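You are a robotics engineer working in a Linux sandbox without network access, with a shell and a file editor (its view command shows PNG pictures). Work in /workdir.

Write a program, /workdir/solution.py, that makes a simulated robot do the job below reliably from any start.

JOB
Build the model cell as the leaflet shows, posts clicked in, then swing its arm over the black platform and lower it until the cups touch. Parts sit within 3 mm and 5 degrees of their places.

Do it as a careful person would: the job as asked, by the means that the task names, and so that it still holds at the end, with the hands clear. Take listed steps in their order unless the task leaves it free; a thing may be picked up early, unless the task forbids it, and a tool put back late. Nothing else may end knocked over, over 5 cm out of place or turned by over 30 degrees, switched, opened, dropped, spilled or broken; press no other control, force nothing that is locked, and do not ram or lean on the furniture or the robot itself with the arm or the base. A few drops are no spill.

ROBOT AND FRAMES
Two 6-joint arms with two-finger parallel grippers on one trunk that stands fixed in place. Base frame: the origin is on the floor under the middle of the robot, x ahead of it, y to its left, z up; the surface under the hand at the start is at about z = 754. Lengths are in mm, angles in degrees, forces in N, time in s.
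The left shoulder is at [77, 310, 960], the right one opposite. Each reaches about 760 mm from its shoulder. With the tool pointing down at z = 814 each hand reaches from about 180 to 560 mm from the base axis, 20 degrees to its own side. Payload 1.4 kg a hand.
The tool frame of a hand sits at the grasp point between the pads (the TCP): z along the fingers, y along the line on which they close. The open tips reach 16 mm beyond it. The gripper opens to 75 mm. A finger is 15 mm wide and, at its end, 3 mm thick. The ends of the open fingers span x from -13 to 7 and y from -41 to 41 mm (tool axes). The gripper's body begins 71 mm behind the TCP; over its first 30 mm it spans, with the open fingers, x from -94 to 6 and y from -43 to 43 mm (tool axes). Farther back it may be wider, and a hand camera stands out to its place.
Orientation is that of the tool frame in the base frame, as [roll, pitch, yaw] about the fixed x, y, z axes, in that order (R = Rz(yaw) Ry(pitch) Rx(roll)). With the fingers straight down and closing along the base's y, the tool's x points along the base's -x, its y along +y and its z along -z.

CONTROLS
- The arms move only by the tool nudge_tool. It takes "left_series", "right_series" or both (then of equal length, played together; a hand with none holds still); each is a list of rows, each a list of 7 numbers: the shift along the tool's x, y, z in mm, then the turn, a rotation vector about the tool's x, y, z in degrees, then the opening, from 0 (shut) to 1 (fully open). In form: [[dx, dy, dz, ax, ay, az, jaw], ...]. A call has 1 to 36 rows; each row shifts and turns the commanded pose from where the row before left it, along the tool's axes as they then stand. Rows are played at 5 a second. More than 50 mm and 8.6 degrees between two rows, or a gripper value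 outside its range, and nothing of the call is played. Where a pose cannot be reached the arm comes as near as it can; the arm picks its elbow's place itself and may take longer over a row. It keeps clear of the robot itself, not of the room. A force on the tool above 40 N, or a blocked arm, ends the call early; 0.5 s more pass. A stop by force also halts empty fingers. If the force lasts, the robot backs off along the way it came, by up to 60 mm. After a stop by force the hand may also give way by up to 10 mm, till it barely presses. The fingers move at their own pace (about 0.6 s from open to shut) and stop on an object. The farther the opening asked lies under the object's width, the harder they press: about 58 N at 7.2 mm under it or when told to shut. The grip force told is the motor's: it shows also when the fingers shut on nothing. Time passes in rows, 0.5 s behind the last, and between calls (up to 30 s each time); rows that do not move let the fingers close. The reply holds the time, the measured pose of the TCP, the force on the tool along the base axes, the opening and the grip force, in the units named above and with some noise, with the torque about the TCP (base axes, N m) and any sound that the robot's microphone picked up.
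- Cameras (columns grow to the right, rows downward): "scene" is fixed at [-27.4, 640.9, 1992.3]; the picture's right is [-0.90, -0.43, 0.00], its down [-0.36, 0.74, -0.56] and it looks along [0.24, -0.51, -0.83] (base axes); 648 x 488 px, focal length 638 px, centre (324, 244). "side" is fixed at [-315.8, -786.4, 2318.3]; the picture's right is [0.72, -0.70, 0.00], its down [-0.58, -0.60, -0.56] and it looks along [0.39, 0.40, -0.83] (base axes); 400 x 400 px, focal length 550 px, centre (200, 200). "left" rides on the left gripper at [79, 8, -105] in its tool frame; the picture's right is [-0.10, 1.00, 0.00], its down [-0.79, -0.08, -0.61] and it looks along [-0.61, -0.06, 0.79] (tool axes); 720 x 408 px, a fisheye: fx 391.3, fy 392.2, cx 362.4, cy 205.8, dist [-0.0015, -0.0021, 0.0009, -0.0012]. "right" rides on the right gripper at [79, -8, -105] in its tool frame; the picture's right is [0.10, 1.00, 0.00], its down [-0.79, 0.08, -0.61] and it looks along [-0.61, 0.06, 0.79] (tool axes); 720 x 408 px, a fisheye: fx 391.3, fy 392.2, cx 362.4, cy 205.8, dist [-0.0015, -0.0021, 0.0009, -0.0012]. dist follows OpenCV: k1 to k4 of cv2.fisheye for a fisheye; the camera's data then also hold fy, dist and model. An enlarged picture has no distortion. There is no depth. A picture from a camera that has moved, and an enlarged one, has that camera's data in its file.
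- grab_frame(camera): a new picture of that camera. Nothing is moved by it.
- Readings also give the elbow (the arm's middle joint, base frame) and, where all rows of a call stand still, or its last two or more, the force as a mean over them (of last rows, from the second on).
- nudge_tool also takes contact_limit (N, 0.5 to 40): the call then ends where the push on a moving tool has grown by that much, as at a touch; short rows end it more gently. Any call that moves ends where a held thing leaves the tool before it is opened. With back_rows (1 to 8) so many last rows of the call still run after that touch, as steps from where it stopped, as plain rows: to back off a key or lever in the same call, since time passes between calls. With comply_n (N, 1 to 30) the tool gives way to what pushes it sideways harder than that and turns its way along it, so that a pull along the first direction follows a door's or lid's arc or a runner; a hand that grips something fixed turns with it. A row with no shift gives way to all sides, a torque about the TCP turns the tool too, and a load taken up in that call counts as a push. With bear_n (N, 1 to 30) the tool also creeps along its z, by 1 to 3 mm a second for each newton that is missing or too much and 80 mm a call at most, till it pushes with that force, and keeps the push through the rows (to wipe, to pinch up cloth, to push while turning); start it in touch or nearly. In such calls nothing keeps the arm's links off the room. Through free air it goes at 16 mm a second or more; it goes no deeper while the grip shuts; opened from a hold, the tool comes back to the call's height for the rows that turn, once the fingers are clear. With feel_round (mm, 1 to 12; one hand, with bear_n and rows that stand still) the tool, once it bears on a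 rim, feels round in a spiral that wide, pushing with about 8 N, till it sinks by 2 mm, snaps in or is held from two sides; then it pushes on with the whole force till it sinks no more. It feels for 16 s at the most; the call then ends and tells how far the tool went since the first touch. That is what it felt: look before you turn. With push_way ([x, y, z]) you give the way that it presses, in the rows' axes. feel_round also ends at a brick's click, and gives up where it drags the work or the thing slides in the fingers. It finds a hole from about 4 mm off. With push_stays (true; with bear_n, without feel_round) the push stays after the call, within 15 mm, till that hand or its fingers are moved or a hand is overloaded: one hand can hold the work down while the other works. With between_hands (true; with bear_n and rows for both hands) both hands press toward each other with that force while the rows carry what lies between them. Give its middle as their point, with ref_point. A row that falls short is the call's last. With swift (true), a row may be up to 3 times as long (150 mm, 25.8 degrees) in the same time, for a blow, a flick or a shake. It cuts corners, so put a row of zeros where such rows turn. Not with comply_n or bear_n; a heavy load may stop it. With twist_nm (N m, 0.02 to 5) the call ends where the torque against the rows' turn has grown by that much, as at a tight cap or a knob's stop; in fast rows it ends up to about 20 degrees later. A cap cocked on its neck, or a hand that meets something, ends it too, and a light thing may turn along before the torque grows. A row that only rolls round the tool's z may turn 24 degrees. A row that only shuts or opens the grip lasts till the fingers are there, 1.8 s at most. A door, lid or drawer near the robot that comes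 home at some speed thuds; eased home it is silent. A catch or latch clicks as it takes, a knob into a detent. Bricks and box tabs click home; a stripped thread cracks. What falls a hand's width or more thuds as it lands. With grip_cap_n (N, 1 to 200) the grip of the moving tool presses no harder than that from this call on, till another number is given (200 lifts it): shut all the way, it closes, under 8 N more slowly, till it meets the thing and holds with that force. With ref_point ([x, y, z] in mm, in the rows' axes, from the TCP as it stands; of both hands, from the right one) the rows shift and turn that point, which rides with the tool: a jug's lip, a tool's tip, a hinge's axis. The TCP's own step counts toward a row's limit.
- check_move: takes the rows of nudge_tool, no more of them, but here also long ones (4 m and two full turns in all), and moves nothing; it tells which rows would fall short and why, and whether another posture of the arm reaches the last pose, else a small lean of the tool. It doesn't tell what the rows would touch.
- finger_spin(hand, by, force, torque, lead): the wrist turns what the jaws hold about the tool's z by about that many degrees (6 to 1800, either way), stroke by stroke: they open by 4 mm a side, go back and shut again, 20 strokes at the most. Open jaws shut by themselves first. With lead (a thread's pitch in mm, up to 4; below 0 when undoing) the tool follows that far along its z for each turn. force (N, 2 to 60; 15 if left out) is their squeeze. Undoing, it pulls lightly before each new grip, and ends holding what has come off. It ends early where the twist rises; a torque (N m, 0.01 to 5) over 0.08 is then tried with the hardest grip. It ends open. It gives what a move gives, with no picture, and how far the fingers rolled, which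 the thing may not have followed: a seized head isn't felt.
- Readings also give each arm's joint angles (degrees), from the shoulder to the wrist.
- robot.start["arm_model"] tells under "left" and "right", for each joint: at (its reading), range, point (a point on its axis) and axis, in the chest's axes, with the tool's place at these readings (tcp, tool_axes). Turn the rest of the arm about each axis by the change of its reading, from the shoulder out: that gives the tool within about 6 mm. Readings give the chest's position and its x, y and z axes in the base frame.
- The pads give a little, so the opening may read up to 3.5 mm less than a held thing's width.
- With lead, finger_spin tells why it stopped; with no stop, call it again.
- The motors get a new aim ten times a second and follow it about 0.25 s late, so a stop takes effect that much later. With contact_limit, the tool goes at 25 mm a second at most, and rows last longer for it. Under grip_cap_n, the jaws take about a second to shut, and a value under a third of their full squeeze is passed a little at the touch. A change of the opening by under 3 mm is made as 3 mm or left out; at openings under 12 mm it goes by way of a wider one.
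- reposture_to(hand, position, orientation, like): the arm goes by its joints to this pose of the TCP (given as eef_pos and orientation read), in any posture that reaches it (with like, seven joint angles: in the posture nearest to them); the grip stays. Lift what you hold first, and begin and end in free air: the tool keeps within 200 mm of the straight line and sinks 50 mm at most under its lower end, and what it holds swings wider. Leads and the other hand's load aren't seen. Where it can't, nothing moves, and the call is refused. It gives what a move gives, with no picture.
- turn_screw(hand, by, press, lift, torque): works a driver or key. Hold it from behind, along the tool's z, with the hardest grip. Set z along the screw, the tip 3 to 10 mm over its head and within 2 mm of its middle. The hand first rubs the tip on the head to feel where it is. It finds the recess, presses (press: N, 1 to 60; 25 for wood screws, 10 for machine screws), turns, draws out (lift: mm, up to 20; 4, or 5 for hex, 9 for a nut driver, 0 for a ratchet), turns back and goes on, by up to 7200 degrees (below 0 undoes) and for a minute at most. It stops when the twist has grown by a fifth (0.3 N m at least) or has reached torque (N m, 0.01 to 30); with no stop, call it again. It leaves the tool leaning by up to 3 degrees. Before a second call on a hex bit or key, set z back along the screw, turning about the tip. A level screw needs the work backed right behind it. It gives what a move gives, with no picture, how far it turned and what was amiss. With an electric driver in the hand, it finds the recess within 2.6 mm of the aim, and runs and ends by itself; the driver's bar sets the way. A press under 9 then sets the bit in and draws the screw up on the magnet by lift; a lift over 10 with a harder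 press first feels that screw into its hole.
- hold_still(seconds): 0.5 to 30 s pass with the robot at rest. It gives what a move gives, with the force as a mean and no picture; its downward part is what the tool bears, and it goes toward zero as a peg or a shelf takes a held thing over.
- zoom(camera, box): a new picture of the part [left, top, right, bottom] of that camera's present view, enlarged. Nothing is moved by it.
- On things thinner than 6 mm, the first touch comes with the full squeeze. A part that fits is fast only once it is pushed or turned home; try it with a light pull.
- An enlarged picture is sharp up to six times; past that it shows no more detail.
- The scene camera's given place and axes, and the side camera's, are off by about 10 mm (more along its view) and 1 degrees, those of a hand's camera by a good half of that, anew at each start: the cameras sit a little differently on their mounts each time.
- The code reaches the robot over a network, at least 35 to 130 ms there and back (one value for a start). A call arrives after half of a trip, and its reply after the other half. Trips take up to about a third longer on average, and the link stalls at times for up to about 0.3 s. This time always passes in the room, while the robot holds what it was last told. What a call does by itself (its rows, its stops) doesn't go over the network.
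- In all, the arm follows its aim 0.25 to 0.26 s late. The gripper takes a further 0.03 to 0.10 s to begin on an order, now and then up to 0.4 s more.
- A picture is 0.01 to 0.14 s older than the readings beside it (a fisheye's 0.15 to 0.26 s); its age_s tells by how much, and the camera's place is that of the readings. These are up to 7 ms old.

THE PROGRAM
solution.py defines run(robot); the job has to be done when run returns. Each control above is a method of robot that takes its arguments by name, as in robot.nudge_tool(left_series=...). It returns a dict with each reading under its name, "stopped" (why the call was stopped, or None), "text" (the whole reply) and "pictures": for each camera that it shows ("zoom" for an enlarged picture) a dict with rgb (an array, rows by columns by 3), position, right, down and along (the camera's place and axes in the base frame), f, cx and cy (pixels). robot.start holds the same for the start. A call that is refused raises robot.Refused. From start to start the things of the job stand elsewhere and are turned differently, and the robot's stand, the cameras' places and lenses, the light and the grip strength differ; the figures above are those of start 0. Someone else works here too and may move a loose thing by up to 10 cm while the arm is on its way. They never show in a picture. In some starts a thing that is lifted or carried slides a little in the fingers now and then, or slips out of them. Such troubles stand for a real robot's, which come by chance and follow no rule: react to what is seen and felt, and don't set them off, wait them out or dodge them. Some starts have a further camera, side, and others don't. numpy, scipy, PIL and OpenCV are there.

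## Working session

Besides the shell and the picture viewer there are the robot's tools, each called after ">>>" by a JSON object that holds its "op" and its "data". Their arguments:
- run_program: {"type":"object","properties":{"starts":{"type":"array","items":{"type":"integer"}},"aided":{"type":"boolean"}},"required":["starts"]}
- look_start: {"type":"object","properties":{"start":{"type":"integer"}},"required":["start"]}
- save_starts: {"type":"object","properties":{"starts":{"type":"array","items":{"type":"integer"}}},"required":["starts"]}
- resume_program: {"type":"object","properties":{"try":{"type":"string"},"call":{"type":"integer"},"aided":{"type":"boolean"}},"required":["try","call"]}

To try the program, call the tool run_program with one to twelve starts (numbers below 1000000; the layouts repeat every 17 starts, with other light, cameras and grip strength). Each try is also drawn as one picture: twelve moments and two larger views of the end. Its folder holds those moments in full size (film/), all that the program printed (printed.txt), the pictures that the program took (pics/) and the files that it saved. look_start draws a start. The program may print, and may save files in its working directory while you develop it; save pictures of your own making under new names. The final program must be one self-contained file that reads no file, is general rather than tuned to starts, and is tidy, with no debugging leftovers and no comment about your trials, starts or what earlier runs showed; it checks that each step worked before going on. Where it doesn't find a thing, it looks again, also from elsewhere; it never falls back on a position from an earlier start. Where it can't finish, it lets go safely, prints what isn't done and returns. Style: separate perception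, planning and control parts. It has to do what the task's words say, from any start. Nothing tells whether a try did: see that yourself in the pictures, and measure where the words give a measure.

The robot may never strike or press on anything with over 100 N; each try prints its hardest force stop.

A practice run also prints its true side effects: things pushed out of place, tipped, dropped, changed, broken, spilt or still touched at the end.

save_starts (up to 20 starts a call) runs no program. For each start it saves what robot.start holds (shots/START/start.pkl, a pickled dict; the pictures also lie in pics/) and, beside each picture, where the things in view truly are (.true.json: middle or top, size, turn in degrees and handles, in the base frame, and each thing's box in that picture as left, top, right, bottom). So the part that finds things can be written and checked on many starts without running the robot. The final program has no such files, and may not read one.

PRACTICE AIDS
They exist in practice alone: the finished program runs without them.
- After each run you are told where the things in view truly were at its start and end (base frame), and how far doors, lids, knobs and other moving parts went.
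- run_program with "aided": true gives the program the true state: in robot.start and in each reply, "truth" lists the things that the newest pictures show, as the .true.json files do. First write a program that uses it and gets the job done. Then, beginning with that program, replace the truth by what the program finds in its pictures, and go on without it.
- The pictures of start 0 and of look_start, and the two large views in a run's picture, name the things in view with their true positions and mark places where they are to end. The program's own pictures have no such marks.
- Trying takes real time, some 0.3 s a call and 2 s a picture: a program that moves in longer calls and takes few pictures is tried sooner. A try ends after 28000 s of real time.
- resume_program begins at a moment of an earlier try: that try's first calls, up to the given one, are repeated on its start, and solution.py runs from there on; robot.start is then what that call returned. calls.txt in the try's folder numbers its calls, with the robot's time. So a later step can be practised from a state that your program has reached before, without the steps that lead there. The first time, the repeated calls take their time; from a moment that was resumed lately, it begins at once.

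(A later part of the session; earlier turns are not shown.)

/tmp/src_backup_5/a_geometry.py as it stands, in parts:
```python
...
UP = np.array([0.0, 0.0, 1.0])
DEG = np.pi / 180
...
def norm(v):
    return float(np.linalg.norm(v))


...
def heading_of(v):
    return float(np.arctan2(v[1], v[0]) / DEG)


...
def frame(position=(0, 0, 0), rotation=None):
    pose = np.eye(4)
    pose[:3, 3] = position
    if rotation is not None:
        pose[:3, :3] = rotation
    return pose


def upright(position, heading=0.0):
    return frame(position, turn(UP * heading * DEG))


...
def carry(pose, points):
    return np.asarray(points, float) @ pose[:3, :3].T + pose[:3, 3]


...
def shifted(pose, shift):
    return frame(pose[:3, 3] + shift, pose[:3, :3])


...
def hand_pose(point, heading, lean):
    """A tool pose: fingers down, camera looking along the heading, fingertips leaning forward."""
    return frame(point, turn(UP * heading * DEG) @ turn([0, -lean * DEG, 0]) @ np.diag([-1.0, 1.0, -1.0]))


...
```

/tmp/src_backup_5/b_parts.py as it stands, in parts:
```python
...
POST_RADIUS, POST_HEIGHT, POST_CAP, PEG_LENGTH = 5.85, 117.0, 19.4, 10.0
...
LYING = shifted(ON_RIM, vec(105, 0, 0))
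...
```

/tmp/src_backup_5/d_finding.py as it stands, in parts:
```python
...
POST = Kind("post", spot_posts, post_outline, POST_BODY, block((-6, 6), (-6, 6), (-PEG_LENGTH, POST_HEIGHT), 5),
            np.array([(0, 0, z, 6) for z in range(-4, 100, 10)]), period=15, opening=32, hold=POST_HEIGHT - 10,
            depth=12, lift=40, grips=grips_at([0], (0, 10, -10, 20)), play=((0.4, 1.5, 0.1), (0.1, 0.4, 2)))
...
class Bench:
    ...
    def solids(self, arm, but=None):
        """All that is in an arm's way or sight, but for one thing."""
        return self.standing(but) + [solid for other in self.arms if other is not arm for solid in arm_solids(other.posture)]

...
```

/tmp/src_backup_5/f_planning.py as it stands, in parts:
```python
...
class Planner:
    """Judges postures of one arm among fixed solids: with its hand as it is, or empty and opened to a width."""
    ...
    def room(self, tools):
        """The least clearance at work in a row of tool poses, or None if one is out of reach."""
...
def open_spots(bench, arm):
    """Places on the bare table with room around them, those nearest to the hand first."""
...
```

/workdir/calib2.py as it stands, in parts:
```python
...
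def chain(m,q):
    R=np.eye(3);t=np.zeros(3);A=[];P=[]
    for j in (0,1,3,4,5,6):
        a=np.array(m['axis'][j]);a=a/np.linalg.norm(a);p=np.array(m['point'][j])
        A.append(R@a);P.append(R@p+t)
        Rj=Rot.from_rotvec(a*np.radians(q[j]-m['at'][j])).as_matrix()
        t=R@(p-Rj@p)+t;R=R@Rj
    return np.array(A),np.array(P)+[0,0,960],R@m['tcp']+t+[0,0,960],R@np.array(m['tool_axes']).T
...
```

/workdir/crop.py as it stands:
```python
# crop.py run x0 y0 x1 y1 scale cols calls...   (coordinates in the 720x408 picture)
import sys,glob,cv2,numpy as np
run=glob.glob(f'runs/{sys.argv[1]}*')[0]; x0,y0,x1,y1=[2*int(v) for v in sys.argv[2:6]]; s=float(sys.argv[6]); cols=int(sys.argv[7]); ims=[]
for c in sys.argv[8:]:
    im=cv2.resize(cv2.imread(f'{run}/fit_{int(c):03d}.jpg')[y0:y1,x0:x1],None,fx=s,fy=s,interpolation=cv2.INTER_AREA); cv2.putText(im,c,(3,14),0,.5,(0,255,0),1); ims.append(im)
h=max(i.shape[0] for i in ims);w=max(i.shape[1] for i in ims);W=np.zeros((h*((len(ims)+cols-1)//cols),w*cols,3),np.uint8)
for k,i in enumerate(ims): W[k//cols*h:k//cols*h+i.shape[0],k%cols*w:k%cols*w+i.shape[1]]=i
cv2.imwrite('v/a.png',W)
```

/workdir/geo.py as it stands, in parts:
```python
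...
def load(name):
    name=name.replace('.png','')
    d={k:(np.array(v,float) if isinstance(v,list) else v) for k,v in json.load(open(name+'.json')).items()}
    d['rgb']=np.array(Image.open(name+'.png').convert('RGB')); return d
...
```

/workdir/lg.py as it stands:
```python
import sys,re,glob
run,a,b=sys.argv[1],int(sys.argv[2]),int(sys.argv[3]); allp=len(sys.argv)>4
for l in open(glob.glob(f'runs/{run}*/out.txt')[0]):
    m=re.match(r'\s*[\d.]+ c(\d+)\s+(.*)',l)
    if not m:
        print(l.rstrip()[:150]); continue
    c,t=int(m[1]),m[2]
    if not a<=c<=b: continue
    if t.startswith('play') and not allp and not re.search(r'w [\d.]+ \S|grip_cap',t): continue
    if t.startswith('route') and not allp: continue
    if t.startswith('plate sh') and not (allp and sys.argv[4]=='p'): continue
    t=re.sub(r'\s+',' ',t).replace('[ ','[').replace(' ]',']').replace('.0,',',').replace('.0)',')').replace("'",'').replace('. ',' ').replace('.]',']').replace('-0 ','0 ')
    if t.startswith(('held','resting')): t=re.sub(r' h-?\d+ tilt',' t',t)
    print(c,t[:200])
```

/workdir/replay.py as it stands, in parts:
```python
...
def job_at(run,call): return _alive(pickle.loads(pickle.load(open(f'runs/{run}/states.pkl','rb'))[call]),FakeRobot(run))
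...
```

```bash
cd /workdir && python3 lg.py 029_start17 20 182 | grep -v stock | cut -c1-150 | awk 'NR<=52 || NR%4==0'
```

```text
20 model [70 35.17] guesses 1 [70 35] t0.6
22 plan cheese [-52 261 1] (352, right, 0, 90) t40.4
24 plate None
24 resting cheese [-52.2 260.2 1.2] t [0 -0] d [0 0 0 -0.3 -1 0.2] *0.90/123 0.90/123 0.36/49 TRUE [-51 258 1] 153.0
26 plate None
26 resting cheese [-52.9 259.9 2.3] t [0 0] d [0 0 0 -0.7 -0.3 1.1] *0.85/120 TRUE [-51 258 1] 153.0
31 plate None
31 held cheese [-54.2 257.8 46.1] t [0.6 0.5] d [0 0.1 0 0 -0.1 -0] *0.81/113 TRUE [-54 257 44] 153.0
33 held cheese [-76.6 122.8 36.8] t [0.3 0.2] d [0 0 0 0 0 0] *0.74/103 TRUE [-77 123 37] 138.0
35 held cheese [-76.6 121.7 26.6] t [0 -0.1] d [0 0 0 -0.1 -0.3 0.2] *0.74/104 TRUE [-77 122 26] 138.0
37 held cheese [-74.8 120.3 15.5] t [0.1 -0.1] d [0 0 0 0 0 -0] *0.71/99 TRUE [-75 121 15] 138.0
41 resting cheese [-74.9 120.4 15.3] t [0 0] d [0 0 0 0 0 0.3] *0.91/129 TRUE [-75 121 15] 138.0
41 plan cheese [-200 -59 1] (218, right, -10, 0) t31.4
43 resting cheese [-199.8 -60.3 1] t [0 0] d [0 0 0 0.1 -1.4 0] *0.91/75 0.90/62 0.37/30 TRUE [-200 -61 1] -136.0
45 resting cheese [-200.1 -60.5 1] t [0 0] d [0 0 0 -0.3 -0.2 -0] *1.00/28 TRUE [-200 -61 1] -136.0
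51 held cheese [-198.8 -59.5 49.6] t [0.3 0.2] d [0 0 0 3.3 0 -0.2] *0.85/53 TRUE [-199 -60 50] -136.0
53 held cheese [-75.1 119.7 69.6] t [-0.1 -0.4] d [0 0.1 0 0 -0.2 0.4] *0.63/86 TRUE [-75 119 69] -61.0
55 held cheese [-76 121.1 56.7] t [-0.2 -0.6] d [0 0.1 0 0 0 0] *0.61/83 TRUE [-76 121 56] -61.0
57 held cheese [-76.8 120.3 45.3] t [0.2 -0.1] d [0 0.1 0 0 0.1 -0.1] *0.59/81 TRUE [-77 120 45] -61.0
59 held cheese [-75.3 121.1 45.3] t [0.2 0.1] d [0 0 0 0 0 -0] *0.58/79 TRUE [-76 121 45] -61.0
61 held cheese [-76.3 120 45.3] t [0.2 0.1] d [0 0.1 0 0 -0.1 0.1] *0.58/80 TRUE [-77 120 45] -61.0
63 held cheese [-75.7 120.5 45.4] t [0 -0.2] d [0 0 0 0 0 -0] *0.58/79 TRUE [-76 120 45] -61.0
67 resting cheese [-75.9 120.3 45.2] t [0 0] d [0 0 0 0.2 0.5 0.2] *0.90/82 TRUE [-76 120 45] -61.0
67 plan cheese [-116 445 1] (327, left, 10, -60) t10.0
70 resting cheese [-117.3 442.8 0.2] t [0 -0] d [0 0 0 -1.4 -2.3 -0.8] *0.98/138 0.98/138 0.38/53 TRUE [-118 444 1] 27.0
72 plate None
72 resting cheese [-118 442.3 -0.4] t [0 -0] d [0 0 0 -0.6 -0.5 -0.6] *0.94/131 TRUE [-118 444 1] 27.0
79 plate None
79 held cheese [-119 444.8 47.9] t [0.1 -0] d [0 0 0 0 0 -0] *0.88/123 TRUE [-119 446 49] 27.0
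81 held cheese [-78.1 122.8 101.3] t [-0.2 0.3] d [0 0 0 -0.4 0.1 0.2] *0.70/97 TRUE [-78 123 102] 87.0
83 held cheese [-76.8 121.4 85.5] t [0.1 -0] d [0 0 0 0.1 0 -0.1] *0.63/87 TRUE [-77 121 86] 87.0
85 held cheese [-74.7 118.6 75.4] t [-0.1 0.2] d [-0.1 0 0 0 0 -0.1] *0.63/88 TRUE [-75 118 76] 87.0
87 held cheese [-75.4 119.7 74.7] t [0.2 -0] d [-0.1 0 0 -0.1 0 0.1] *0.61/85 TRUE [-75 119 75] 87.0
91 resting cheese [-75.6 119.6 74.7] t [0 0] d [0 0 0 -0.7 -0.1 -0.3] *0.93/85 TRUE [-75 119 75] 87.0
96 resting cheese [-75.1 120.3 15.4] t [0 0] d [0 0 0 -0.1 -0.1 0.2] *1.00/90 TRUE [-75 120 15] 138.0
96 resting cheese False t [0 0] d [0 0 0 -0.9 -0.1 -0] 1.00/8 TRUE [-76 120 45] -61.0
96 resting cheese [-75.3 119.8 74.7] t [0 0] d [0 0 0 0.3 0.3 0.1] 0.87/185 *0.82/173 TRUE [-75 119 75] 87.0
96 plan cheese [-75 120 75] (339, right, 10, 45) t6.6
98 resting cheese [-75.5 119.1 75] t [0 0] d [0 0 0 -0.2 -0.7 0.3] 0.87/90 *0.84/86 TRUE [-75 119 75] 87.0
100 resting cheese [-75.4 119.1 75.4] t [0 0] d [0 0 0 0.1 -0.1 0.4] *0.86/92 TRUE [-75 119 75] 87.0
104 held cheese [-78.1 117.7 120.9] t [0.2 0.4] d [0 0.1 0 0.6 0.6 -0.9] *0.72/100 TRUE [-78 118 121] 87.0
106 held cheese [-75.8 119.2 74.8] t [-0.3 0.1] d [0 0 0 0.1 0.2 -0.1] *0.58/81 TRUE [-76 119 75] 117.0
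109 held cheese [-75.7 119.8 74.6] t [-0.4 0] d [0 0.1 0 0 0 -0] *0.55/76 TRUE [-76 119 75] 117.0
111 held cheese [-75.4 120.4 74.6] t [-0.5 -0.1] d [0 0 0 0 0 0] *0.57/79 TRUE [-75 120 75] 117.0
115 resting cheese [-75.3 120.4 74.8] t [0.3 0.8] d [-0.8 0.3 0 1 -1.4 29.8] *0.87/96 0.35/32 TRUE [-75 120 75] 117.0
115 plan cheese [-75 120 75] (339, right, 10, 45) t10.8
117 resting cheese [-75.3 119.7 75.2] t [0.3 0.8] d [0 0 0 0.1 -0.7 0.4] *0.87/89 TRUE [-75 120 75] 117.0
119 resting cheese [-75.3 119.5 75.3] t [0.3 0.8] d [0 0 0 0 -0.1 0.1] *0.90/96 TRUE [-75 120 75] 117.0
124 held cheese [-77.7 119.7 120] t [0.5 0.6] d [0.1 0 0 0.4 0.5 -0.6] *0.73/101 TRUE [-78 119 120] 117.0
126 held cheese [-76.4 120.5 75] t [-0.4 -0] d [0 0 0 0 -0.1 -0] *0.56/78 TRUE [-76 120 75] 146.0
129 held cheese [-76.2 121.1 74.8] t [-0.4 -0.1] d [0 0.1 0 0 0.1 -0.1] *0.55/76 TRUE [-76 121 75] 146.0
131 held cheese [-76 121.4 74.8] t [-0.3 -0.4] d [0 0 0 0 -0.2 0.1] *0.54/75 TRUE [-76 121 75] 147.0
140 held cheese [-75.9 121.3 74.8] t [-0.2 -0.4] d [0 0 0 -0.1 -0.2 0.2] *0.55/77 TRUE [-76 121 75] 147.0
149 held cheese [-74.4 123 74.8] t [-0.2 -0.6] d [0 0 0 0 0 0] *0.55/76 TRUE [-74 123 75] 147.0
159 held cheese [-75.3 122.3 74.9] t [-0.4 -0.6] d [0 0 0 0 0 -0] *0.57/79 TRUE [-75 122 75] 147.0
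168 held cheese [-77.4 122.7 74.9] t [-0.3 -0.4] d [0 0 0 0 0.1 -0] *0.61/85 TRUE [-77 122 75] 147.0
177 held cheese [-75.4 124.1 74.8] t [-0.2 -1] d [0 0 0 0 0 0] *0.60/83 TRUE [-75 124 75] 148.0
181 TROUBLE Trouble the cheese cannot be put down as it is held
```

```bash
cd /workdir && python3 lg.py 029_start24 66 135 | grep -v stock | cut -c1-150 | grep -v "held post"; echo; python3 lg.py 029_start19 60 104 | grep -v stock | cut -c1-150
```

```text
70 held cheese [-75 117.3 87.9] t [0.5 0.4] d [0.1 0.1 0 1.1 1.7 0.1] *0.64/89 TRUE [-76 117 88] 71.0
72 held cheese [-74.1 116.6 70.9] t [0 0.1] d [0 0.1 0 -0.2 -0.8 0.5] *0.56/78 TRUE [-74 117 71] 86.0
74 held cheese [-74 118.3 55.7] t [0 0.1] d [0 0 0 0.2 0.9 -0.5] *0.57/79 TRUE [-74 118 56] 86.0
76 held cheese [-74.5 120.7 45.6] t [-0.1 0.1] d [0 0 0 0 0.1 -0.1] *0.50/69 0.50/69 TRUE [-75 120 46] 86.0
80 resting cheese [-74.3 120 45.1] t [0 0] d [0 0 0 0.2 -0.6 0.1] *0.95/86 TRUE [-75 120 45] 86.0
80 plan rolled_cheese [-198 153 12] (175, right, 0, 90) t0.3
82 resting cheese [-199.3 154.4 0.9] t [0 -0] d [0 0 -90 -1.1 1.3 -10.8] *0.91/125 0.37/51 0.33/46 TRUE [-200 154 1] -2.0
82 plan cheese [-199 154 1] (338, right, 10, 60) t13.1
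84 resting cheese [-199.4 154.5 0.9] t [0 -0] d [0 0 0 -0.1 0 -0] *0.96/134 0.96/134 0.45/62 TRUE [-200 154 1] -2.0
86 resting cheese [-199.5 154.3 1.1] t [0 0] d [0 0 0 -0.1 -0.1 0.2] *0.98/137 TRUE [-200 154 1] -2.0
93 held cheese [-200.6 152.5 44.9] t [0.4 0.6] d [0 0 0 0.3 0.3 0.6] *0.79/110 TRUE [-201 153 45] -2.0
95 held cheese [-76.6 118.6 100.4] t [0.3 0.1] d [0 0 0 -0.1 -0.3 0.2] *0.63/88 TRUE [-77 119 100] 13.0
97 held cheese [-75.9 119.5 85] t [0.3 0.1] d [0 0 0 0.1 0.4 -0.2] *0.69/96 TRUE [-76 119 85] 13.0
99 held cheese [-75.5 119.9 74.7] t [-0.1 -0.1] d [0 0 0 0.1 0.3 -0.2] *0.53/73 TRUE [-76 119 75] 13.0
103 resting cheese [-76.3 118.7 75] t [0 0] d [0 0 0 -1.2 -1.1 -0] *0.95/87 TRUE [-76 119 75] 13.0
103 plan cheese [-76 119 75] (315, right, 10, 75) t6.3
106 resting cheese [-76.1 118.4 75.1] t [0 -0] d [0 0 0 0.3 -0.3 0.1] *0.98/89 TRUE [-76 119 75] 13.0
108 resting cheese [-76 119.3 74.4] t [0 0] d [0 0 0 0.1 0.9 -0.6] *0.99/90 TRUE [-76 119 75] 13.0
114 held cheese [-73.6 118.6 127.8] t [-0.4 -0.6] d [-0.1 0 0 0.4 1 0.6] *0.65/90 TRUE [-74 119 128] 14.0
117 held cheese [-73.1 118.7 108.8] t [-0.3 -0.4] d [0 0 0 -0.1 -0.2 0.1] *0.65/90 TRUE [-73 119 109] 14.0
119 held cheese [-73.2 118.8 83.3] t [-0.2 0.1] d [-0.1 0 0 0.1 0.4 -0.2] *0.68/94 TRUE [-73 118 84] 14.0
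121 held cheese [-73.3 119.1 74.9] t [-0.4 -0.2] d [0 0 0 -0.1 -0.3 0.2] *0.51/71 0.51/71 TRUE [-73 119 75] 13.0
123 held cheese [-73.1 119.7 74.9] t [-0.1 0] d [0 0 0 0 0.1 -0] *0.54/75 0.53/74 TRUE [-73 119 75] 14.0
125 held cheese [-74.1 119.6 74.9] t [-0.1 0] d [0 0 0 0 0 -0] 0.52/72 *0.51/71 TRUE [-74 119 75] 14.0
129 resting cheese [-74.1 119.7 74.7] t [0 0] d [0 0 0 0.6 -0.6 -0.3] *0.99/91 TRUE [-74 119 75] 14.0
134 resting cheese [-75.1 119.7 15.7] t [0 0] d [0 0 0 0.5 0.4 0.2] *1.00/140 TRUE [-75 120 15] -58.0
134 resting cheese [-73.8 120.5 44.8] t [0 0] d [0 0 0 0.5 0.5 -0.4] *0.98/42 TRUE [-74 121 45] 86.0
134 resting cheese [-74.1 119.1 74.8] t [0 0] d [0 0 0 0 -0.6 0.1] *0.97/178 TRUE [-74 119 75] 14.0
134 plan post [46 245 0] (249, left, 20, -15) t6.1

60 held cheese [-74.9 119.9 45] t [0.3 0.2] d [-0.1 0.1 0 0.1 -0.1 0] *0.58/80 TRUE [-75 120 45] -29.0
64 resting cheese [-75 120.5 44.8] t [0 0] d [0 0 0 -0.1 0.7 -0.2] *0.98/91 TRUE [-75 121 45] -29.0
64 plan cheese [-209 389 1] (298, left, -20, 0) t19.6
66 resting cheese [-209.8 390.5 1.2] t [0 0] d [0 0 0 -1.2 1.2 0.2] *0.92/110 0.92/110 0.20/27 TRUE [-209 390 1] -63.0
68 resting cheese [-209.8 390.2 2.2] t [0 0] d [0 0 0 0 -0.4 1] *0.91/118 TRUE [-209 390 1] -63.0
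73 held cheese [-210.3 390 50.2] t [0 -0.2] d [-0.1 0 0 -1 0 0.1] *0.92/121 TRUE [-210 389 49] -63.0
75 held cheese [-72.7 123.2 99] t [-0.7 -0.5] d [-0.1 -0.1 0 0 0.1 -0] *0.63/83 TRUE [-73 123 99] -3.0
78 held cheese [-75.2 121.1 83.6] t [-0.6 -0.5] d [0 -0.1 0 0 0 -0] *0.63/83 TRUE [-75 121 84] -3.0
80 held cheese [-75.2 118.4 75] t [0 0.3] d [-0.1 -0.1 0 0 0 0] *0.62/82 TRUE [-75 118 75] -3.0
82 held cheese [-75.5 118.5 75] t [0 0.2] d [-0.1 -0.1 0 0 0 -0] *0.65/86 TRUE [-75 118 75] -3.0
84 held cheese [-76.2 119 75.1] t [0.1 0.3] d [0 0 0 0 0 0] *0.64/84 TRUE [-76 119 75] -3.0
86 held cheese [-75.7 118.7 75] t [-0.1 0.4] d [0 -0.1 0 0 0 0] *0.63/83 TRUE [-76 119 75] -3.0
89 held cheese [-74.9 121 95.5] t [0.2 -0.3] d [-0.1 -0.1 0 0 0 0] *0.63/83 TRUE [-75 121 96] -3.0
91 held cheese [-72.8 119.7 87] t [-0.4 0] d [-0.1 -0.1 0 0 0 -0.1] *0.63/83 TRUE [-73 120 87] -3.0
93 held cheese [-73.3 119.8 74.9] t [-0.6 0.2] d [-0.1 -0.1 0 0 0 -0] *0.59/78 TRUE [-73 120 75] -3.0
95 held cheese [-74.3 120.2 75.3] t [0.1 -0.1] d [0 -0.1 0 0 0 0] *0.64/84 TRUE [-74 120 75] -3.0
99 resting cheese [-74.6 120.1 75.3] t [0 0] d [0 0 0 -0.3 -0.3 0.3] *0.86/79 TRUE [-74 120 75] -3.0
104 resting cheese [-73.7 119.8 15.5] t [0 0] d [0 0 0 0.6 0.3 0.2] *0.96/115 TRUE [-74 120 15] 130.0
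104 resting cheese [-74.8 120.3 44.6] t [0 0] d [0 0 0 0.2 -0.2 -0.2] *0.97/33 TRUE [-75 120 45] -29.0
104 resting cheese [-74.3 120.2 74.7] t [0 0] d [0 0 0 0.3 0.1 -0.6] *0.94/171 TRUE [-74 120 75] -3.0
104 plan post [43 245 0] (294, left, 10, -75) t5.4
```

```bash
cd /workdir && python3 lg.py 029_start29 208 233 a | cut -c1-220 | head -48
```

```text
208 play r 5 p[-53.8 -75.7 163.7] h46 l18 err [-0.3 -1.5 2.7] r0.7 F [-1 -1 2] w 18.9
208 setting [3.38 35.03]
209 play r 5 p[-56.7 -73.8 163.5] h43 l18 err [-0.1 -1.9 2.5] r0.7 F [1 -1 -0] w 18.9
209 setting [1.28 34.92]
210 play r 5 p[-57.8 -72.6 163.8] h42 l18 err [-0.2 -1.7 2.6] r0.8 F [0 0 1] w 18.9
210 setting [0.3 35.06]
211 play r 5 p[-59.1 -71.7 163.6] h41 l18 err [-0.6 -1.4 2.5] r0.5 F [0 -1 0] w 18.9
211 setting [-0.7 34.98]
212 play r 1 p[-59.1 -71.7 163.8] h42 l18 err [0 0 0.2] r0.1 F [3 1 0] w 18.9
213 play r 0 p[-59.1 -71.7 163.8] h42 l18 err [0 0 0.2] r0.1 F [0 1 -0] w 27.0
214 play r 0 p[-59.1 -71.7 163.8] h42 l18 err [0 0 0.2] r0.1 F [1 1 -0] w 45.9
215 play r 6 p[-98.3 -65.2 234.6] h42 l18 err [-1.8 -0.6 0.5] r0.5 F [2 1 0] w 45.9
215 route 2 clear 61..60 q [28 0 95 78 89 -8] t0.0
216 play r 6 p[-115 -115.4 264.2] h29 l5 err [-1.6 -0.5 1.8] r0.3 F [-1 0 -1] w 45.9
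217 model [-0.62 35.08] guesses 1 [-0.7 34.98] t0.0
217 handhold [0 0.5] (397, right, array([92., 0., 160]), p[92.9 0 164] h180 l15, np.float64(0), array([0 , 0.5])) t7.5
217 route 2 clear 60..60 q [28 2 98 65 84 -29] t0.0
218 play r 5 p[-70.7 -88.9 244.3] h51 l15 err [-0.2 -0.3 2.9] r0.5 F [0 -1 0] w 45.9
219 model [-0.64 35.24] guesses 1 [-0.62 35.08] t0.0
220 play r 8 p[-58.6 -72.4 167.1] h51 l15 err [-1 -0.2 2.7] r0.2 F [1 0 1] w 45.9
221 play r 3 p[-57.2 -71.7 165.4] h51 l15 err [-0.6 0.4 3.8] r0.3 F [-1 0 0] w 45.9
222 play r 0 p[-57.4 -71.4 164.9] h51 l15 err [-0.8 0.7 3.3] r0.2 F [1 0 1] w 18.9
222 setting [-0.88 35.24]
223 play r 5 p[-68.4 -86.7 147.3] h51 l26 err [-1.2 0.7 3.9] r0.8 F [0 0 3] w 18.9
223 setting [-0.4 23.64]
224 play r 5 p[-77.1 -99.4 125.4] h52 l38 err [-1.5 -0.3 3.7] r0.6 F [-1 -1 2] w 18.9
224 setting [0.1 11.57]
225 play r 5 p[-82 -104.7 109.8] h52 l46 err [-2.1 -0.3 3.7] r0.6 F [-3 -2 3] w 18.9
225 setting [-0.17 3.89]
226 play r 5 p[-82.7 -106.3 104.6] h52 l48 err [-2 -0.4 3.3] r0.5 F [-7 -4 6] w 18.9
226 setting [0.01 1.4]
227 play r 5 p[-83.1 -106.9 102.4] h53 l50 err [-2.1 -0.7 2.6] r0.3 F [-5 -3 5] w 18.9
227 setting [0.05 0.38]
228 play r 3 p[-82.6 -107.5 100.8] h53 l50 err [-1.6 -1.3 6] r0.5 F [-10 -8 13] w 18.9
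229 play r 3 p[-82.8 -107.3 99] h53 l50 err [-1.8 -1.2 9.2] r0.7 F [-16 -13 20] w 18.9
230 play r 3 p[-83 -107.5 97.2] h53 l51 err [-2.1 -1.5 12.4] r1.1 F [-21 -16 27] w 18.9
231 play r 3 p[-82.5 -107.6 101] h53 l52 err [0 0 0] r0.0 F [-4 -2 3] w 18.9 stops so far: 1, the hardest at 45 N stopped in row 3 (right hand): the force on the tool passed its limit at 45 N (the reading
231 TROUBLE Halted the right arm did not get through its move
232 play r 0 p[-82.9 -107 99.4] h53 l51 err [-0.4 0.6 -1.6] r0.4 F [-1 -1 1] w 27.0 stops so far: 1, the hardest at 45 N
233 play r 0 p[-84.3 -107.7 96.5] h53 l51 err [-1.8 -0.1 -4.6] r1.0 F [0 1 0] w 42.9 stops so far: 1, the hardest at 45 N
233 TROUBLE Trouble no free way for the hand
233 handhold [0 -0.62] (397, right, array([92., 0., 160]), p[92.9 0 164] h180 l15, np.float64(0), array([0 , -0.62])) t4.2
233 TROUBLE Trouble no free way for the hand
233 TROUBLE Trouble no free way for the hand
233 handhold [0 -0.62] (397, right, array([92., 0., 160]), p[92.9 0 164] h180 l15, np.float64(0), array([0 , -0.62])) t4.6
233 TROUBLE Trouble no free way for the hand
233 TROUBLE Trouble no free way for the hand
233 handhold [0 -0.62] (397, right, array([92., 0., 160]), p[92.9 0 164] h180 l15, np.float64(0), array([0 , -0.62])) t4.3
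```

View /workdir/runs/029_start29/film.png

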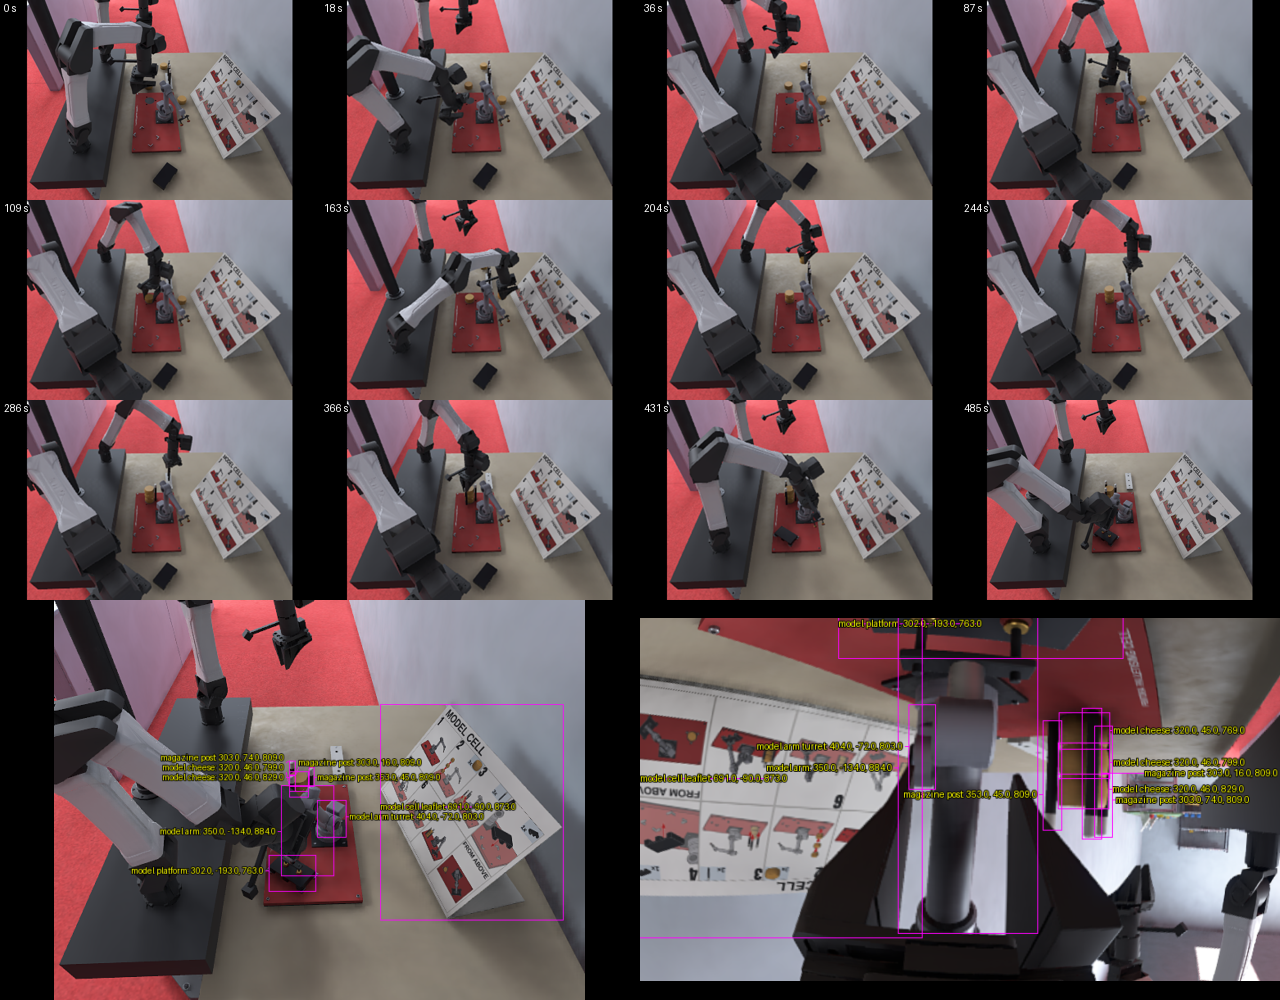

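```bash
cd /workdir && python3 lg.py 029_start19 185 300 | cut -c1-130 | grep -E "handhold|model|setting" | awk '{printf "%s%s", ($2=="setting"?" ":"\n"), ($2=="setting"?$3" "$4:$0)}'; python3 lg.py 029_start31 160 300 | cut -c1-130 | grep -E "handhold|model|setting" | awk '{printf "%s%s", ($2=="setting"?" ":"\n"), ($2=="setting"?$3" "$4:$0)}'
```

```text
205 handhold [0 35.04] (389, right, array([92., 0., 160]), p[92.7 -1.7 163.7] h170 l18, np.float64(-0.39), array([0 , 35.04])) t7.
207 model [69.95 35.21] guesses 1 [70.26 35.04] t0.1 [69.26 35.13] [57.02 35.11] [44.9 34.65] [33.32 34.81] [21.25 34.63] [9.05 34.52] [2.89 34.69] [0.89 34.85] [0.49 35.05] [-0.18 35.08]
225 model [1.36 35.73] guesses 1 [-0.18 35.08] t0.1
225 handhold [0 0.5] (398, right, array([92., 0., 160]), p[93.8 0 163.6] h180 l30, np.float64(0), array([0 , 0.5])) t33.0
227 model [1.11 35.83] guesses 1 [1.36 35.73] t0.1 [0.77 35.83] [0.49 24.52] [-0.4 12.37] [-0.28 4.08] [-0.03 1.49] [-0.29 0.73] [0.08 0.42]
243 model [1.85 0.25] guesses 1 [0.08 0.42] t0.0
243 handhold [0 0.25] (398, right, array([92., 0., 160]), p[93.8 0 163.6] h180 l30, np.float64(0), array([0 , 0.25])) t9.1
245 model [1.71 -1.22] guesses 1 [1.85 0.25] t0.0 [2.01 -1.22] [0.82 -0.39] [0.25 0.04] [-0.4 -0.04]
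257 model [1.02 2] guesses 1 [-0.4 -0.04] t0.0
257 handhold [0 0.5] (398, right, array([92., 0., 160]), p[93.8 0 163.6] h180 l30, np.float64(0), array([0 , 0.5])) t4.9
259 model [1.06 0.74] guesses 1 [1.02 2] t0.0 [1.6 0.74] [0.3 0.23]
271 model [1.99 0.3] guesses 1 [0.3 0.23] t0.0
271 handhold [0 0.3] (398, right, array([92., 0., 160]), p[93.8 0 163.6] h180 l30, np.float64(0), array([0 , 0.3])) t5.1
273 model [1.89 -1.52] guesses 1 [1.99 0.3] t0.0 [1.67 -1.52] [0.68 -0.33] [0.08 -0.01]
284 model [1.43 1.85] guesses 1 [0.08 -0.01] t0.1
284 handhold [0 0.5] (398, right, array([92., 0., 160]), p[93.8 0 163.6] h180 l30, np.float64(0), array([0 , 0.5])) t12.2
286 model [1.37 1.31] guesses 1 [1.43 1.85] t0.0 [1.27 1.31] [0.07 0.72] [0.37 0.13]
299 model [1.78 0.35] guesses 1 [0.37 0.13] t0.0
176 handhold [0 35.32] (393, right, array([92., 0., 160]), p[93.7 -1.7 163.3] h170 l34, np.float64(-0.39), array([0 , 35.32])) t17
178 model [69.86 34.93] guesses 1 [69.69 35.32] t0.1 [69.96 34.94] [58.15 34.86] [45.84 34.48] [34 34.79] [22.06 34.96] [10 35.03] [3.34 35.14] [1.19 35.13] [-0.01 35.37]
195 model [2.22 36.31] guesses 1 [-0.01 35.37] t0.1
195 handhold [0 36.31] (398, right, array([92., 0., 160]), p[93.8 0 163.6] h180 l30, np.float64(0), array([0 , 36.31])) t18.8
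197 model [2.05 36.42] guesses 1 [2.22 36.31] t0.2 [2.04 36.42] [0.89 36.36] [0.33 36.36] [-0.11 36.36]
209 model [1.83 36.48] guesses 1 [-0.11 36.36] t0.1
209 handhold [0 36.48] (398, right, array([92., 0., 160]), p[93.8 0 163.6] h180 l30, np.float64(0), array([0 , 36.48])) t33.4
211 model [1.84 36.43] guesses 1 [1.83 36.48] t0.1 [1.68 36.42] [0.88 36.45] [0.27 36.49] [-0.38 36.45]
224 model [1.28 36.53] guesses 1 [-0.38 36.45] t0.1
224 handhold [0 0.5] (398, right, array([92., 0., 160]), p[93.8 0 163.6] h180 l30, np.float64(0), array([0 , 0.5])) t21.9
226 model [1.31 36.55] guesses 1 [1.28 36.53] t0.1 [1.29 36.55] [0.92 25.29] [0.09 13.54] [0.14 4.45] [-0.1 1.81] [0.1 1.04] [0.06 0.83] [0.13 0.76] [0.17 0.64]
244 model [1.14 0.11] guesses 1 [0.17 0.64] t0.0
```

```bash
cd /workdir && python3 - <<'E'
import json,glob
T=json.load(open(glob.glob('shots/1/pics/*scene.true.json')[0])); T=T['things'] if isinstance(T,dict) else T
for t in T:
    if 'arm' in t['name']: print(t)
E
python3 lg.py 029_start25 150 300 | grep -v "plate None" | cut -c1-175 | head -70
```

```text
{'name': 'model arm', 'centre': [458.0, -96.0, 907.0], 'handles': [[484.0, -137.0, 922.0]], 'moves': 'turns', 'axis': [-0.85, -0.53, 0.0], 'pivot': [452.0, -87.0, 818.0], 'now': 35.0, 'shut_open': [-6.0, 40.0], 'box': [216, 165, 294, 232]}
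{'name': 'model arm turret', 'centre': [446.0, -65.0, 803.0], 'moves': 'turns', 'axis': [0.0, 0.0, 1.0], 'pivot': [445.0, -75.0, 754.0], 'now': 70.0, 'shut_open': [-25.0, 85.0], 'box': [260, 220, 304, 251]}
150 resting post [44.8 343 0.4] t [0 0] d [0 0 0 -0.3 -1.3 0.4] *1.00/108 1.00/108 0.99/107 TRUE [45 343 0] -90.0
150 stock [(po, 45, 343), (pl, -31, -332)] t0.1
152 resting post [44.8 342.8 0.8] t [0 -0] d [0 0 0 0.1 -0.2 0.5] *1.00/109 TRUE [45 343 0] -90.0
159 held post [44.7 342 40.8] t [0.2 -0.6] d [0.6 0.3 0 -0.6 1.1 0.5] *0.99/74 0.89/31 TRUE [46 342 40] -90.0
160 play l 25 p[65.4 238.2 278.4] h3 l33 err [0 0 0] r0.0 F [0 0 -0] w 0.0 heard: thud stopped in row 7 (left hand): the held thing left the tool; the commanded pose is now th
160 TROUBLE Halted the left arm did not get through its move
164 stock [(pl, -31, -332), (ly, 55, 252)] t5.4
168 resting cheese [-75.4 120.8 15.9] t [0 0] d [0 0 0 -0.1 0.1 0.2] *1.00/117 TRUE [-75 121 15] 33.0
168 resting cheese [-75.4 119.4 44.6] t [0 0] d [0 0 0 -0.1 -0.1 -0] *1.00/46 TRUE [-75 120 45] -61.0
168 resting cheese [-75.7 120 74.9] t [0 0] d [0 0 0 -0.1 0.1 0] *0.95/122 TRUE [-76 120 75] 8.0
168 stock [(pl, -31, -332), (ly, 55, 252)] t0.2
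171 stock [(pl, -31, -332), (ly, 55, 252)] t0.1
171 plan lying_post [55 252 -8] None t0.8
173 stock [(pl, -31, -332), (ly, 59, 279)] t12.4
173 plan lying_post [59 279 -8] None t0.7
175 stock [(pl, -31, -332), (ly, -37, -196)] t8.1
175 plan lying_post [-37 -196 -8] (112, right, 30, 0) t0.3
177 resting lying_post False t [0 0] d [0 0 0 0 0 0] 0.06/5 0.00/0 TRUE [-42 120 1] -179.0
177 stock [(pl, -31, -332), (ly, -37, -196)] t0.0
179 stock [(pl, -31, -332), (ly, -109, -195)] t6.1
179 plan lying_post [-109 -195 -8] (111, right, 30, -6) t0.3
181 resting lying_post False t [0 -0] d [0 0 5.3 0.4 -5.4 0] 0.19/21 0.05/5 TRUE [-42 120 1] -179.0
181 stock [(pl, -31, -332)] t2.4
183 stock [(pl, -31, -332), (ly, 63, -196)] t8.3
183 plan lying_post [63 -196 -8] (-154, right, 15, 180) t0.2
185 resting lying_post False t [0 0] d [0 0 0 0 0 0] 0.23/10 0.00/0 TRUE [-42 120 1] -179.0
185 stock [(pl, -31, -332), (ly, 63, -196)] t0.1
187 stock [(pl, -31, -332), (ly, -162, -196)] t8.6
187 plan lying_post [-162 -196 -8] (47, left, -30, 0) t0.5
190 resting lying_post False t [0 0] d [0 0 0 0 0 0] 0.02/2 0.00/0 TRUE [-42 120 1] -179.0
190 stock [(pl, -31, -332), (ly, -162, -196)] t0.1
192 stock [(pl, -31, -332)] t7.5
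195 stock [(pl, -31, -332)] t1.4
197 stock [(pl, -31, -332)] t2.3
199 stock [(pl, -31, -332), (ly, -23, 293)] t2.1
199 plan lying_post [-23 293 -8] (42, left, 30, -30) t0.1
201 resting lying_post [-29.8 291.6 -7.7] t [0 0] d [0 0 2.3 -6.8 -1.1 0.4] *0.94/87 TRUE [9 273 -52] -61.0
201 stock [(pl, -31, -332), (ly, -30, 292)] t0.0
203 resting lying_post [-35.5 294.9 -6.7] t [0 0] d [0 0 0.4 -5.7 3.3 1] *0.90/93 TRUE [9 273 -52] -61.0
204 plan lying_post [-35 295 -7] (56, left, 30, -27) t0.2
206 resting lying_post [-35.8 295.2 -6.2] t [0 0] d [0 0 0.3 -0.3 0.3 0.5] *0.94/103 TRUE [9 273 -52] -61.0
206 stock [(pl, -31, -332), (ly, -36, 295)] t0.0
208 resting lying_post [-36.3 295.3 -5.6] t [0 0] d [0 0 -0.3 -0.5 0.1 0.6] *0.92/104 TRUE [9 273 -52] -61.0
216 TROUBLE Trouble no part for the next step could be picked up
220 resting cheese [-75.5 120.9 16] t [0 0] d [0 0 0 -0.1 0 0.1] *1.00/114 TRUE [-75 121 15] 33.0
220 resting cheese [-75.5 119.5 44.5] t [0 0] d [0 0 0 -0.1 0.1 -0.1] *1.00/46 TRUE [-75 120 45] -61.0
220 resting cheese [-75.6 120 74.9] t [0 0] d [0 0 0 0.1 0 -0] *0.96/89 TRUE [-76 120 75] 8.0
220 stock [(pl, -31, -332), (ly, -114, 268)] t0.1
223 stock [(pl, -31, -332), (ly, -114, 268)] t0.1
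223 plan lying_post [-114 268 -7] (113, left, 30, -30) t0.3
225 resting lying_post [-110.5 264.7 -8.4] t [0 -0] d [0 0 0.6 3.3 -3 -1.8] *0.99/170 0.98/168 0.76/131 TRUE [-69 241 -62] -119.0
225 stock [(pl, -31, -332), (ly, -111, 265)] t0.0
227 resting lying_post [-110.3 264.5 -8.6] t [0 0] d [0 0 0 0.3 -0.1 -0.2] *0.99/170 TRUE [-69 241 -62] -119.0
237 plan lying_post [-114 268 -7] (113, left, 30, -30) t0.3
239 resting lying_post [-115.5 267.5 -8.5] t [0 0] d [0 0 0.4 -1.8 -0.2 -1.8] *0.98/169 0.98/168 0.67/116 TRUE [-73 244 -62] -120.0
239 stock [(pl, -31, -332), (ly, -116, 268)] t0.1
241 resting lying_post [-114.7 267.1 -8.8] t [0 -0] d [0 0 0 0.9 -0.4 -0.3] *0.98/169 TRUE [-73 244 -62] -120.0
251 plan lying_post [-114 268 -7] (113, left, 30, -30) t0.2
253 resting lying_post [-115.1 267.4 -7.8] t [0 -0] d [0 0 0.1 -1.3 -0.3 -1.1] *0.99/170 0.98/168 0.76/131 TRUE [-72 243 -62] -120.0
253 stock [(pl, -31, -332), (ly, -115, 267)] t0.0
255 resting lying_post [-113.9 266.6 -8.6] t [0 -0] d [0 0 0 1.2 -0.8 -0.9] *0.98/168 TRUE [-72 243 -62] -120.0
265 plan lying_post [-114 268 -7] (113, left, 30, -30) t0.2
267 resting lying_post [-114.9 267.5 -7.7] t [0 -0] d [0 0 0.2 -1.1 -0.2 -1.1] *1.00/172 0.99/171 0.77/133 TRUE [-72 243 -62] -120.0
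267 stock [(pl, -31, -332), (ly, -115, 267)] t0.0
269 resting lying_post [-113.6 266.6 -8.7] t [0 -0] d [0 0 0 1.3 -0.9 -1] *0.98/169 TRUE [-72 243 -62] -120.0
274 play l 7 p[-119.7 270.6 42.9] h-30 l30 err [0 0 0] r0.0 F [1 0 -2] w 0.0 stopped in row 6 (left hand): the held thing left the tool; the commanded pose is now the measured
274 TROUBLE Halted the left arm did not get through its move
278 stock [(pl, -31, -332), (ly, -119, 265)] t3.4
282 resting cheese [-75.5 120.8 16] t [0 -0] d [0 0 0 0 -0.1 -0.1] *1.00/115 TRUE [-75 121 15] 33.0
282 resting cheese [-75.4 119.4 44.4] t [0 0] d [0 0 0 0.1 -0.1 -0.1] *1.00/47 TRUE [-75 120 45] -61.0
```

```bash
cd /workdir && python3 lg.py 029_start25 159 161 a | cut -c1-330; python3 lg.py 029_start25 224 238 a | grep -v "plate None" | cut -c1-150; python3 lg.py 029_start25 270 381 | grep -E "plan|TROUBLE|play" | cut -c1-150
```

```text
159 held post [44.7 342 40.8] t [0.2 -0.6] d [0.6 0.3 0 -0.6 1.1 0.5] *0.99/74 0.89/31 TRUE [46 342 40] -90.0
159 route 4 clear 31..16 q [35 33 80 69 99 115] t14.3
160 play l 25 p[65.4 238.2 278.4] h3 l33 err [0 0 0] r0.0 F [0 0 -0] w 0.0 heard: thud stopped in row 7 (left hand): the held thing left the tool; the commanded pose is now the measured one
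160 TROUBLE Halted the left arm did not get through its move
160 route 2 clear 153..128 q [6 44 55 76 87 -29] t0.0
161 play l 10 p[3.1 287.1 175] h-39 l5 err [-0.3 -2.4 1.5] r0.4 F [-2 0 1] w 0.0
224 play l 12 p[-138.1 279 80.7] h-30 l30 err [0 -2.9 -0.5] r0.4 F [-1 1 1] w 32.4
225 resting lying_post [-110.5 264.7 -8.4] t [0 -0] d [0 0 0.6 3.3 -3 -1.8] *0.99/170 0.98/168 0.76/131 TRUE [-69 241 -62] -119.0
225 stock [(pl, -31, -332), (ly, -111, 265)] t0.0
226 play l 4 p[-125.1 272.7 44.7] h-30 l30 err [1.4 -0.9 2] r0.4 F [-1 0 0] w 32.4
227 resting lying_post [-110.3 264.5 -8.6] t [0 0] d [0 0 0 0.3 -0.1 -0.2] *0.99/170 TRUE [-69 241 -62] -119.0
228 play l 6 p[-117.2 266.3 2.8] h-30 l30 err [-0.5 -1.9 0.8] r0.3 F [-1 1 3] w 32.4
229 play l 3 p[-116.8 267.7 2.6] h-30 l30 err [-0.5 -2.4 1.3] r0.2 F [-1 -1 0] w 32.4
230 play l 0 p[-116.5 267.8 2.6] h-30 l30 err [-0.2 -2.3 1.4] r0.3 F [0 0 1] w 10.8
231 play l 7 p[-119 266.7 61] h-30 l30 err [-2.5 -1.1 -1.7] r0.5 F [-1 0 -1] w 10.8
231 route 2 clear 49..38 q [6 11 141 -1 78 -17] t0.0
232 play l 2 p[-120.8 268.9 45.4] h-30 l30 err [-1 -2.3 0.8] r0.3 F [-2 0 -0] w 10.8
233 play l 5 p[-120.3 268.6 5.7] h-30 l30 err [-0.4 -2.7 1.1] r0.3 F [0 -1 0] w 10.8
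234 play l 3 p[-120.2 271.7 3.6] h-30 l30 err [-0.8 -2.1 0.1] r0.3 F [0 0 0] w 10.8
235 play l 0 p[-120.2 271.3 3.7] h-30 l30 err [-0.8 -2.5 0.2] r0.3 F [0 0 0] w 18.8
236 play l 0 p[-119.7 271.7 3.9] h-30 l30 err [-0.3 -2.1 0.4] r0.2 F [-1 -1 -0] w 26.8
237 play l 7 p[-139.3 282.9 46.4] h-30 l30 err [2.2 -0.8 -1.5] r0.2 F [1 -1 0] w 26.8
237 plan lying_post [-114 268 -7] (113, left, 30, -30) t0.3
237 route 2 clear 39..53 q [4 1 141 10 77 -19] t0.0
238 play l 3 p[-138.3 280.2 79.3] h-30 l30 err [-0.2 -1.6 -1.9] r0.5 F [1 0 0] w 31.6
274 play l 7 p[-119.7 270.6 42.9] h-30 l30 err [0 0 0] r0.0 F [1 0 -2] w 0.0 stopped in row 6 (left hand): the held thing left the tool; the commanded
274 TROUBLE Halted the left arm did not get through its move
285 plan lying_post [-119 265 -8] (113, left, 30, -30) t0.2
299 plan lying_post [-114 268 -7] (113, left, 30, -30) t0.2
314 plan lying_post [-114 268 -7] (113, left, 30, -30) t0.2
326 plan lying_post [-114 268 -7] (113, left, 30, -30) t0.2
339 plan lying_post [-114 268 -7] (113, left, 30, -30) t0.1
357 plan lying_post [-114 268 -7] (113, left, 30, -30) t0.2
373 plan lying_post [-114 268 -7] (113, left, 30, -30) t0.2
```

```bash
cd /workdir && python3 crop.py 029_start25 120 0 600 300 0.45 3 201 208 225 227 239 269
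```

```text
(no output)
```

View /workdir/v/a.png

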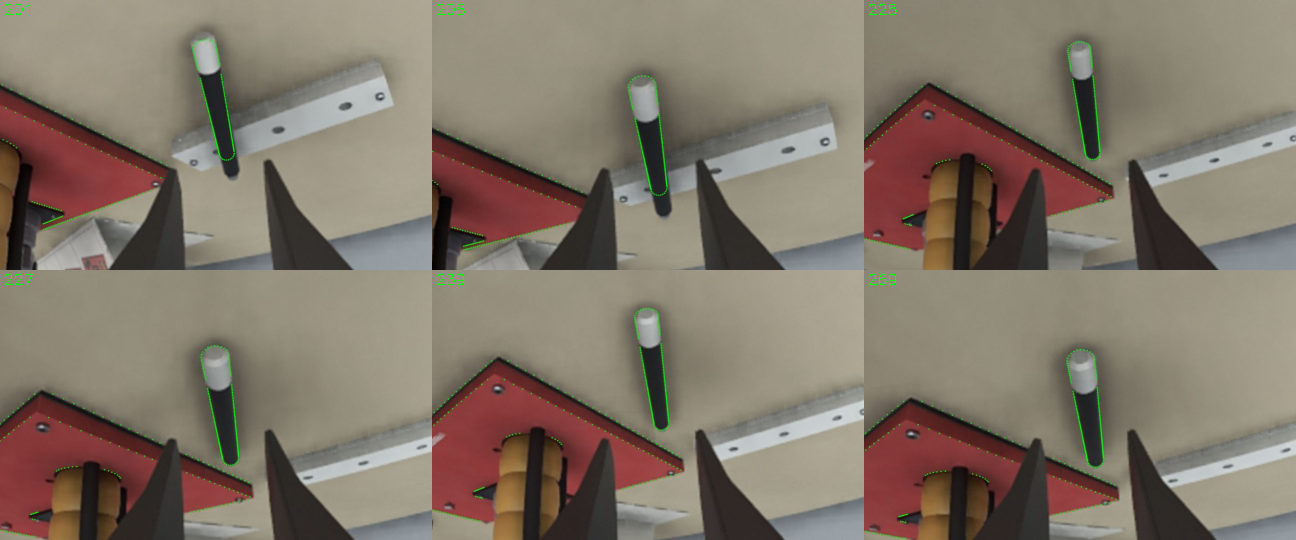

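```bash
cd /workdir && cat > t54.py <<'E'
from replay import *
job=job_at('029_start25',231); bench=job.bench; arm=job.arms[0]
print(arm.side, arm.load.kind.name, (arm.chain.limits/DEG).round(), arm.foot)
planner = Planner(arm, bench.solids(arm), arm.width)
pose = arm.load.pose @ LYING
print('lean0',np.arctan2(-pose[0, 2], -pose[2, 2]) / DEG)
spots=open_spots(bench, arm); print(len(spots))
for l0 in (-90,-75,-60,-45,60,75,90):
  res={}
  for spot in spots:
    for aside in range(-180,180,30):
        post = upright(spot + PEG_LENGTH * UP, heading_of(spot - arm.foot) + aside)
        tools = [post @ hand_pose(POST.hold * UP, 0, lean) @ frame(-carry(pose, POST.hold * UP)) for lean in np.linspace(l0,5,5)]
        r=planner.room([shifted(tools[0], 25 * UP), *tools])
        if r is not None and r>10: res.setdefault(aside,[]).append(round(norm((spot-arm.foot)[:2])))
  print(l0,{k:(len(v),min(v),max(v)) for k,v in res.items()})
E
python3 t54.py
```

```text
left post [[-148.  -88.    2.  -88.    2. -118.]
 [ 173.  118.  175.   88.  178.  118.]] [-428.68  321.76  161.73]
lean0 -60.00000000000001
26
-90 {}
-75 {-120: (11, 225, 482), -90: (1, 222, 222), 90: (2, 222, 225)}
-60 {-120: (14, 225, 482), 90: (16, 222, 371), -90: (9, 222, 386)}
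-45 {-120: (15, 225, 482), 90: (19, 222, 434), -90: (15, 222, 434), -60: (5, 222, 265), 60: (4, 222, 249)}
60 {-60: (22, 222, 482), -30: (16, 270, 482), 0: (11, 315, 482), 30: (12, 273, 482), 60: (16, 225, 482)}
75 {-60: (19, 265, 482), -30: (14, 315, 482), 30: (10, 315, 482), 60: (11, 293, 482), 0: (7, 365, 482)}
90 {}
```

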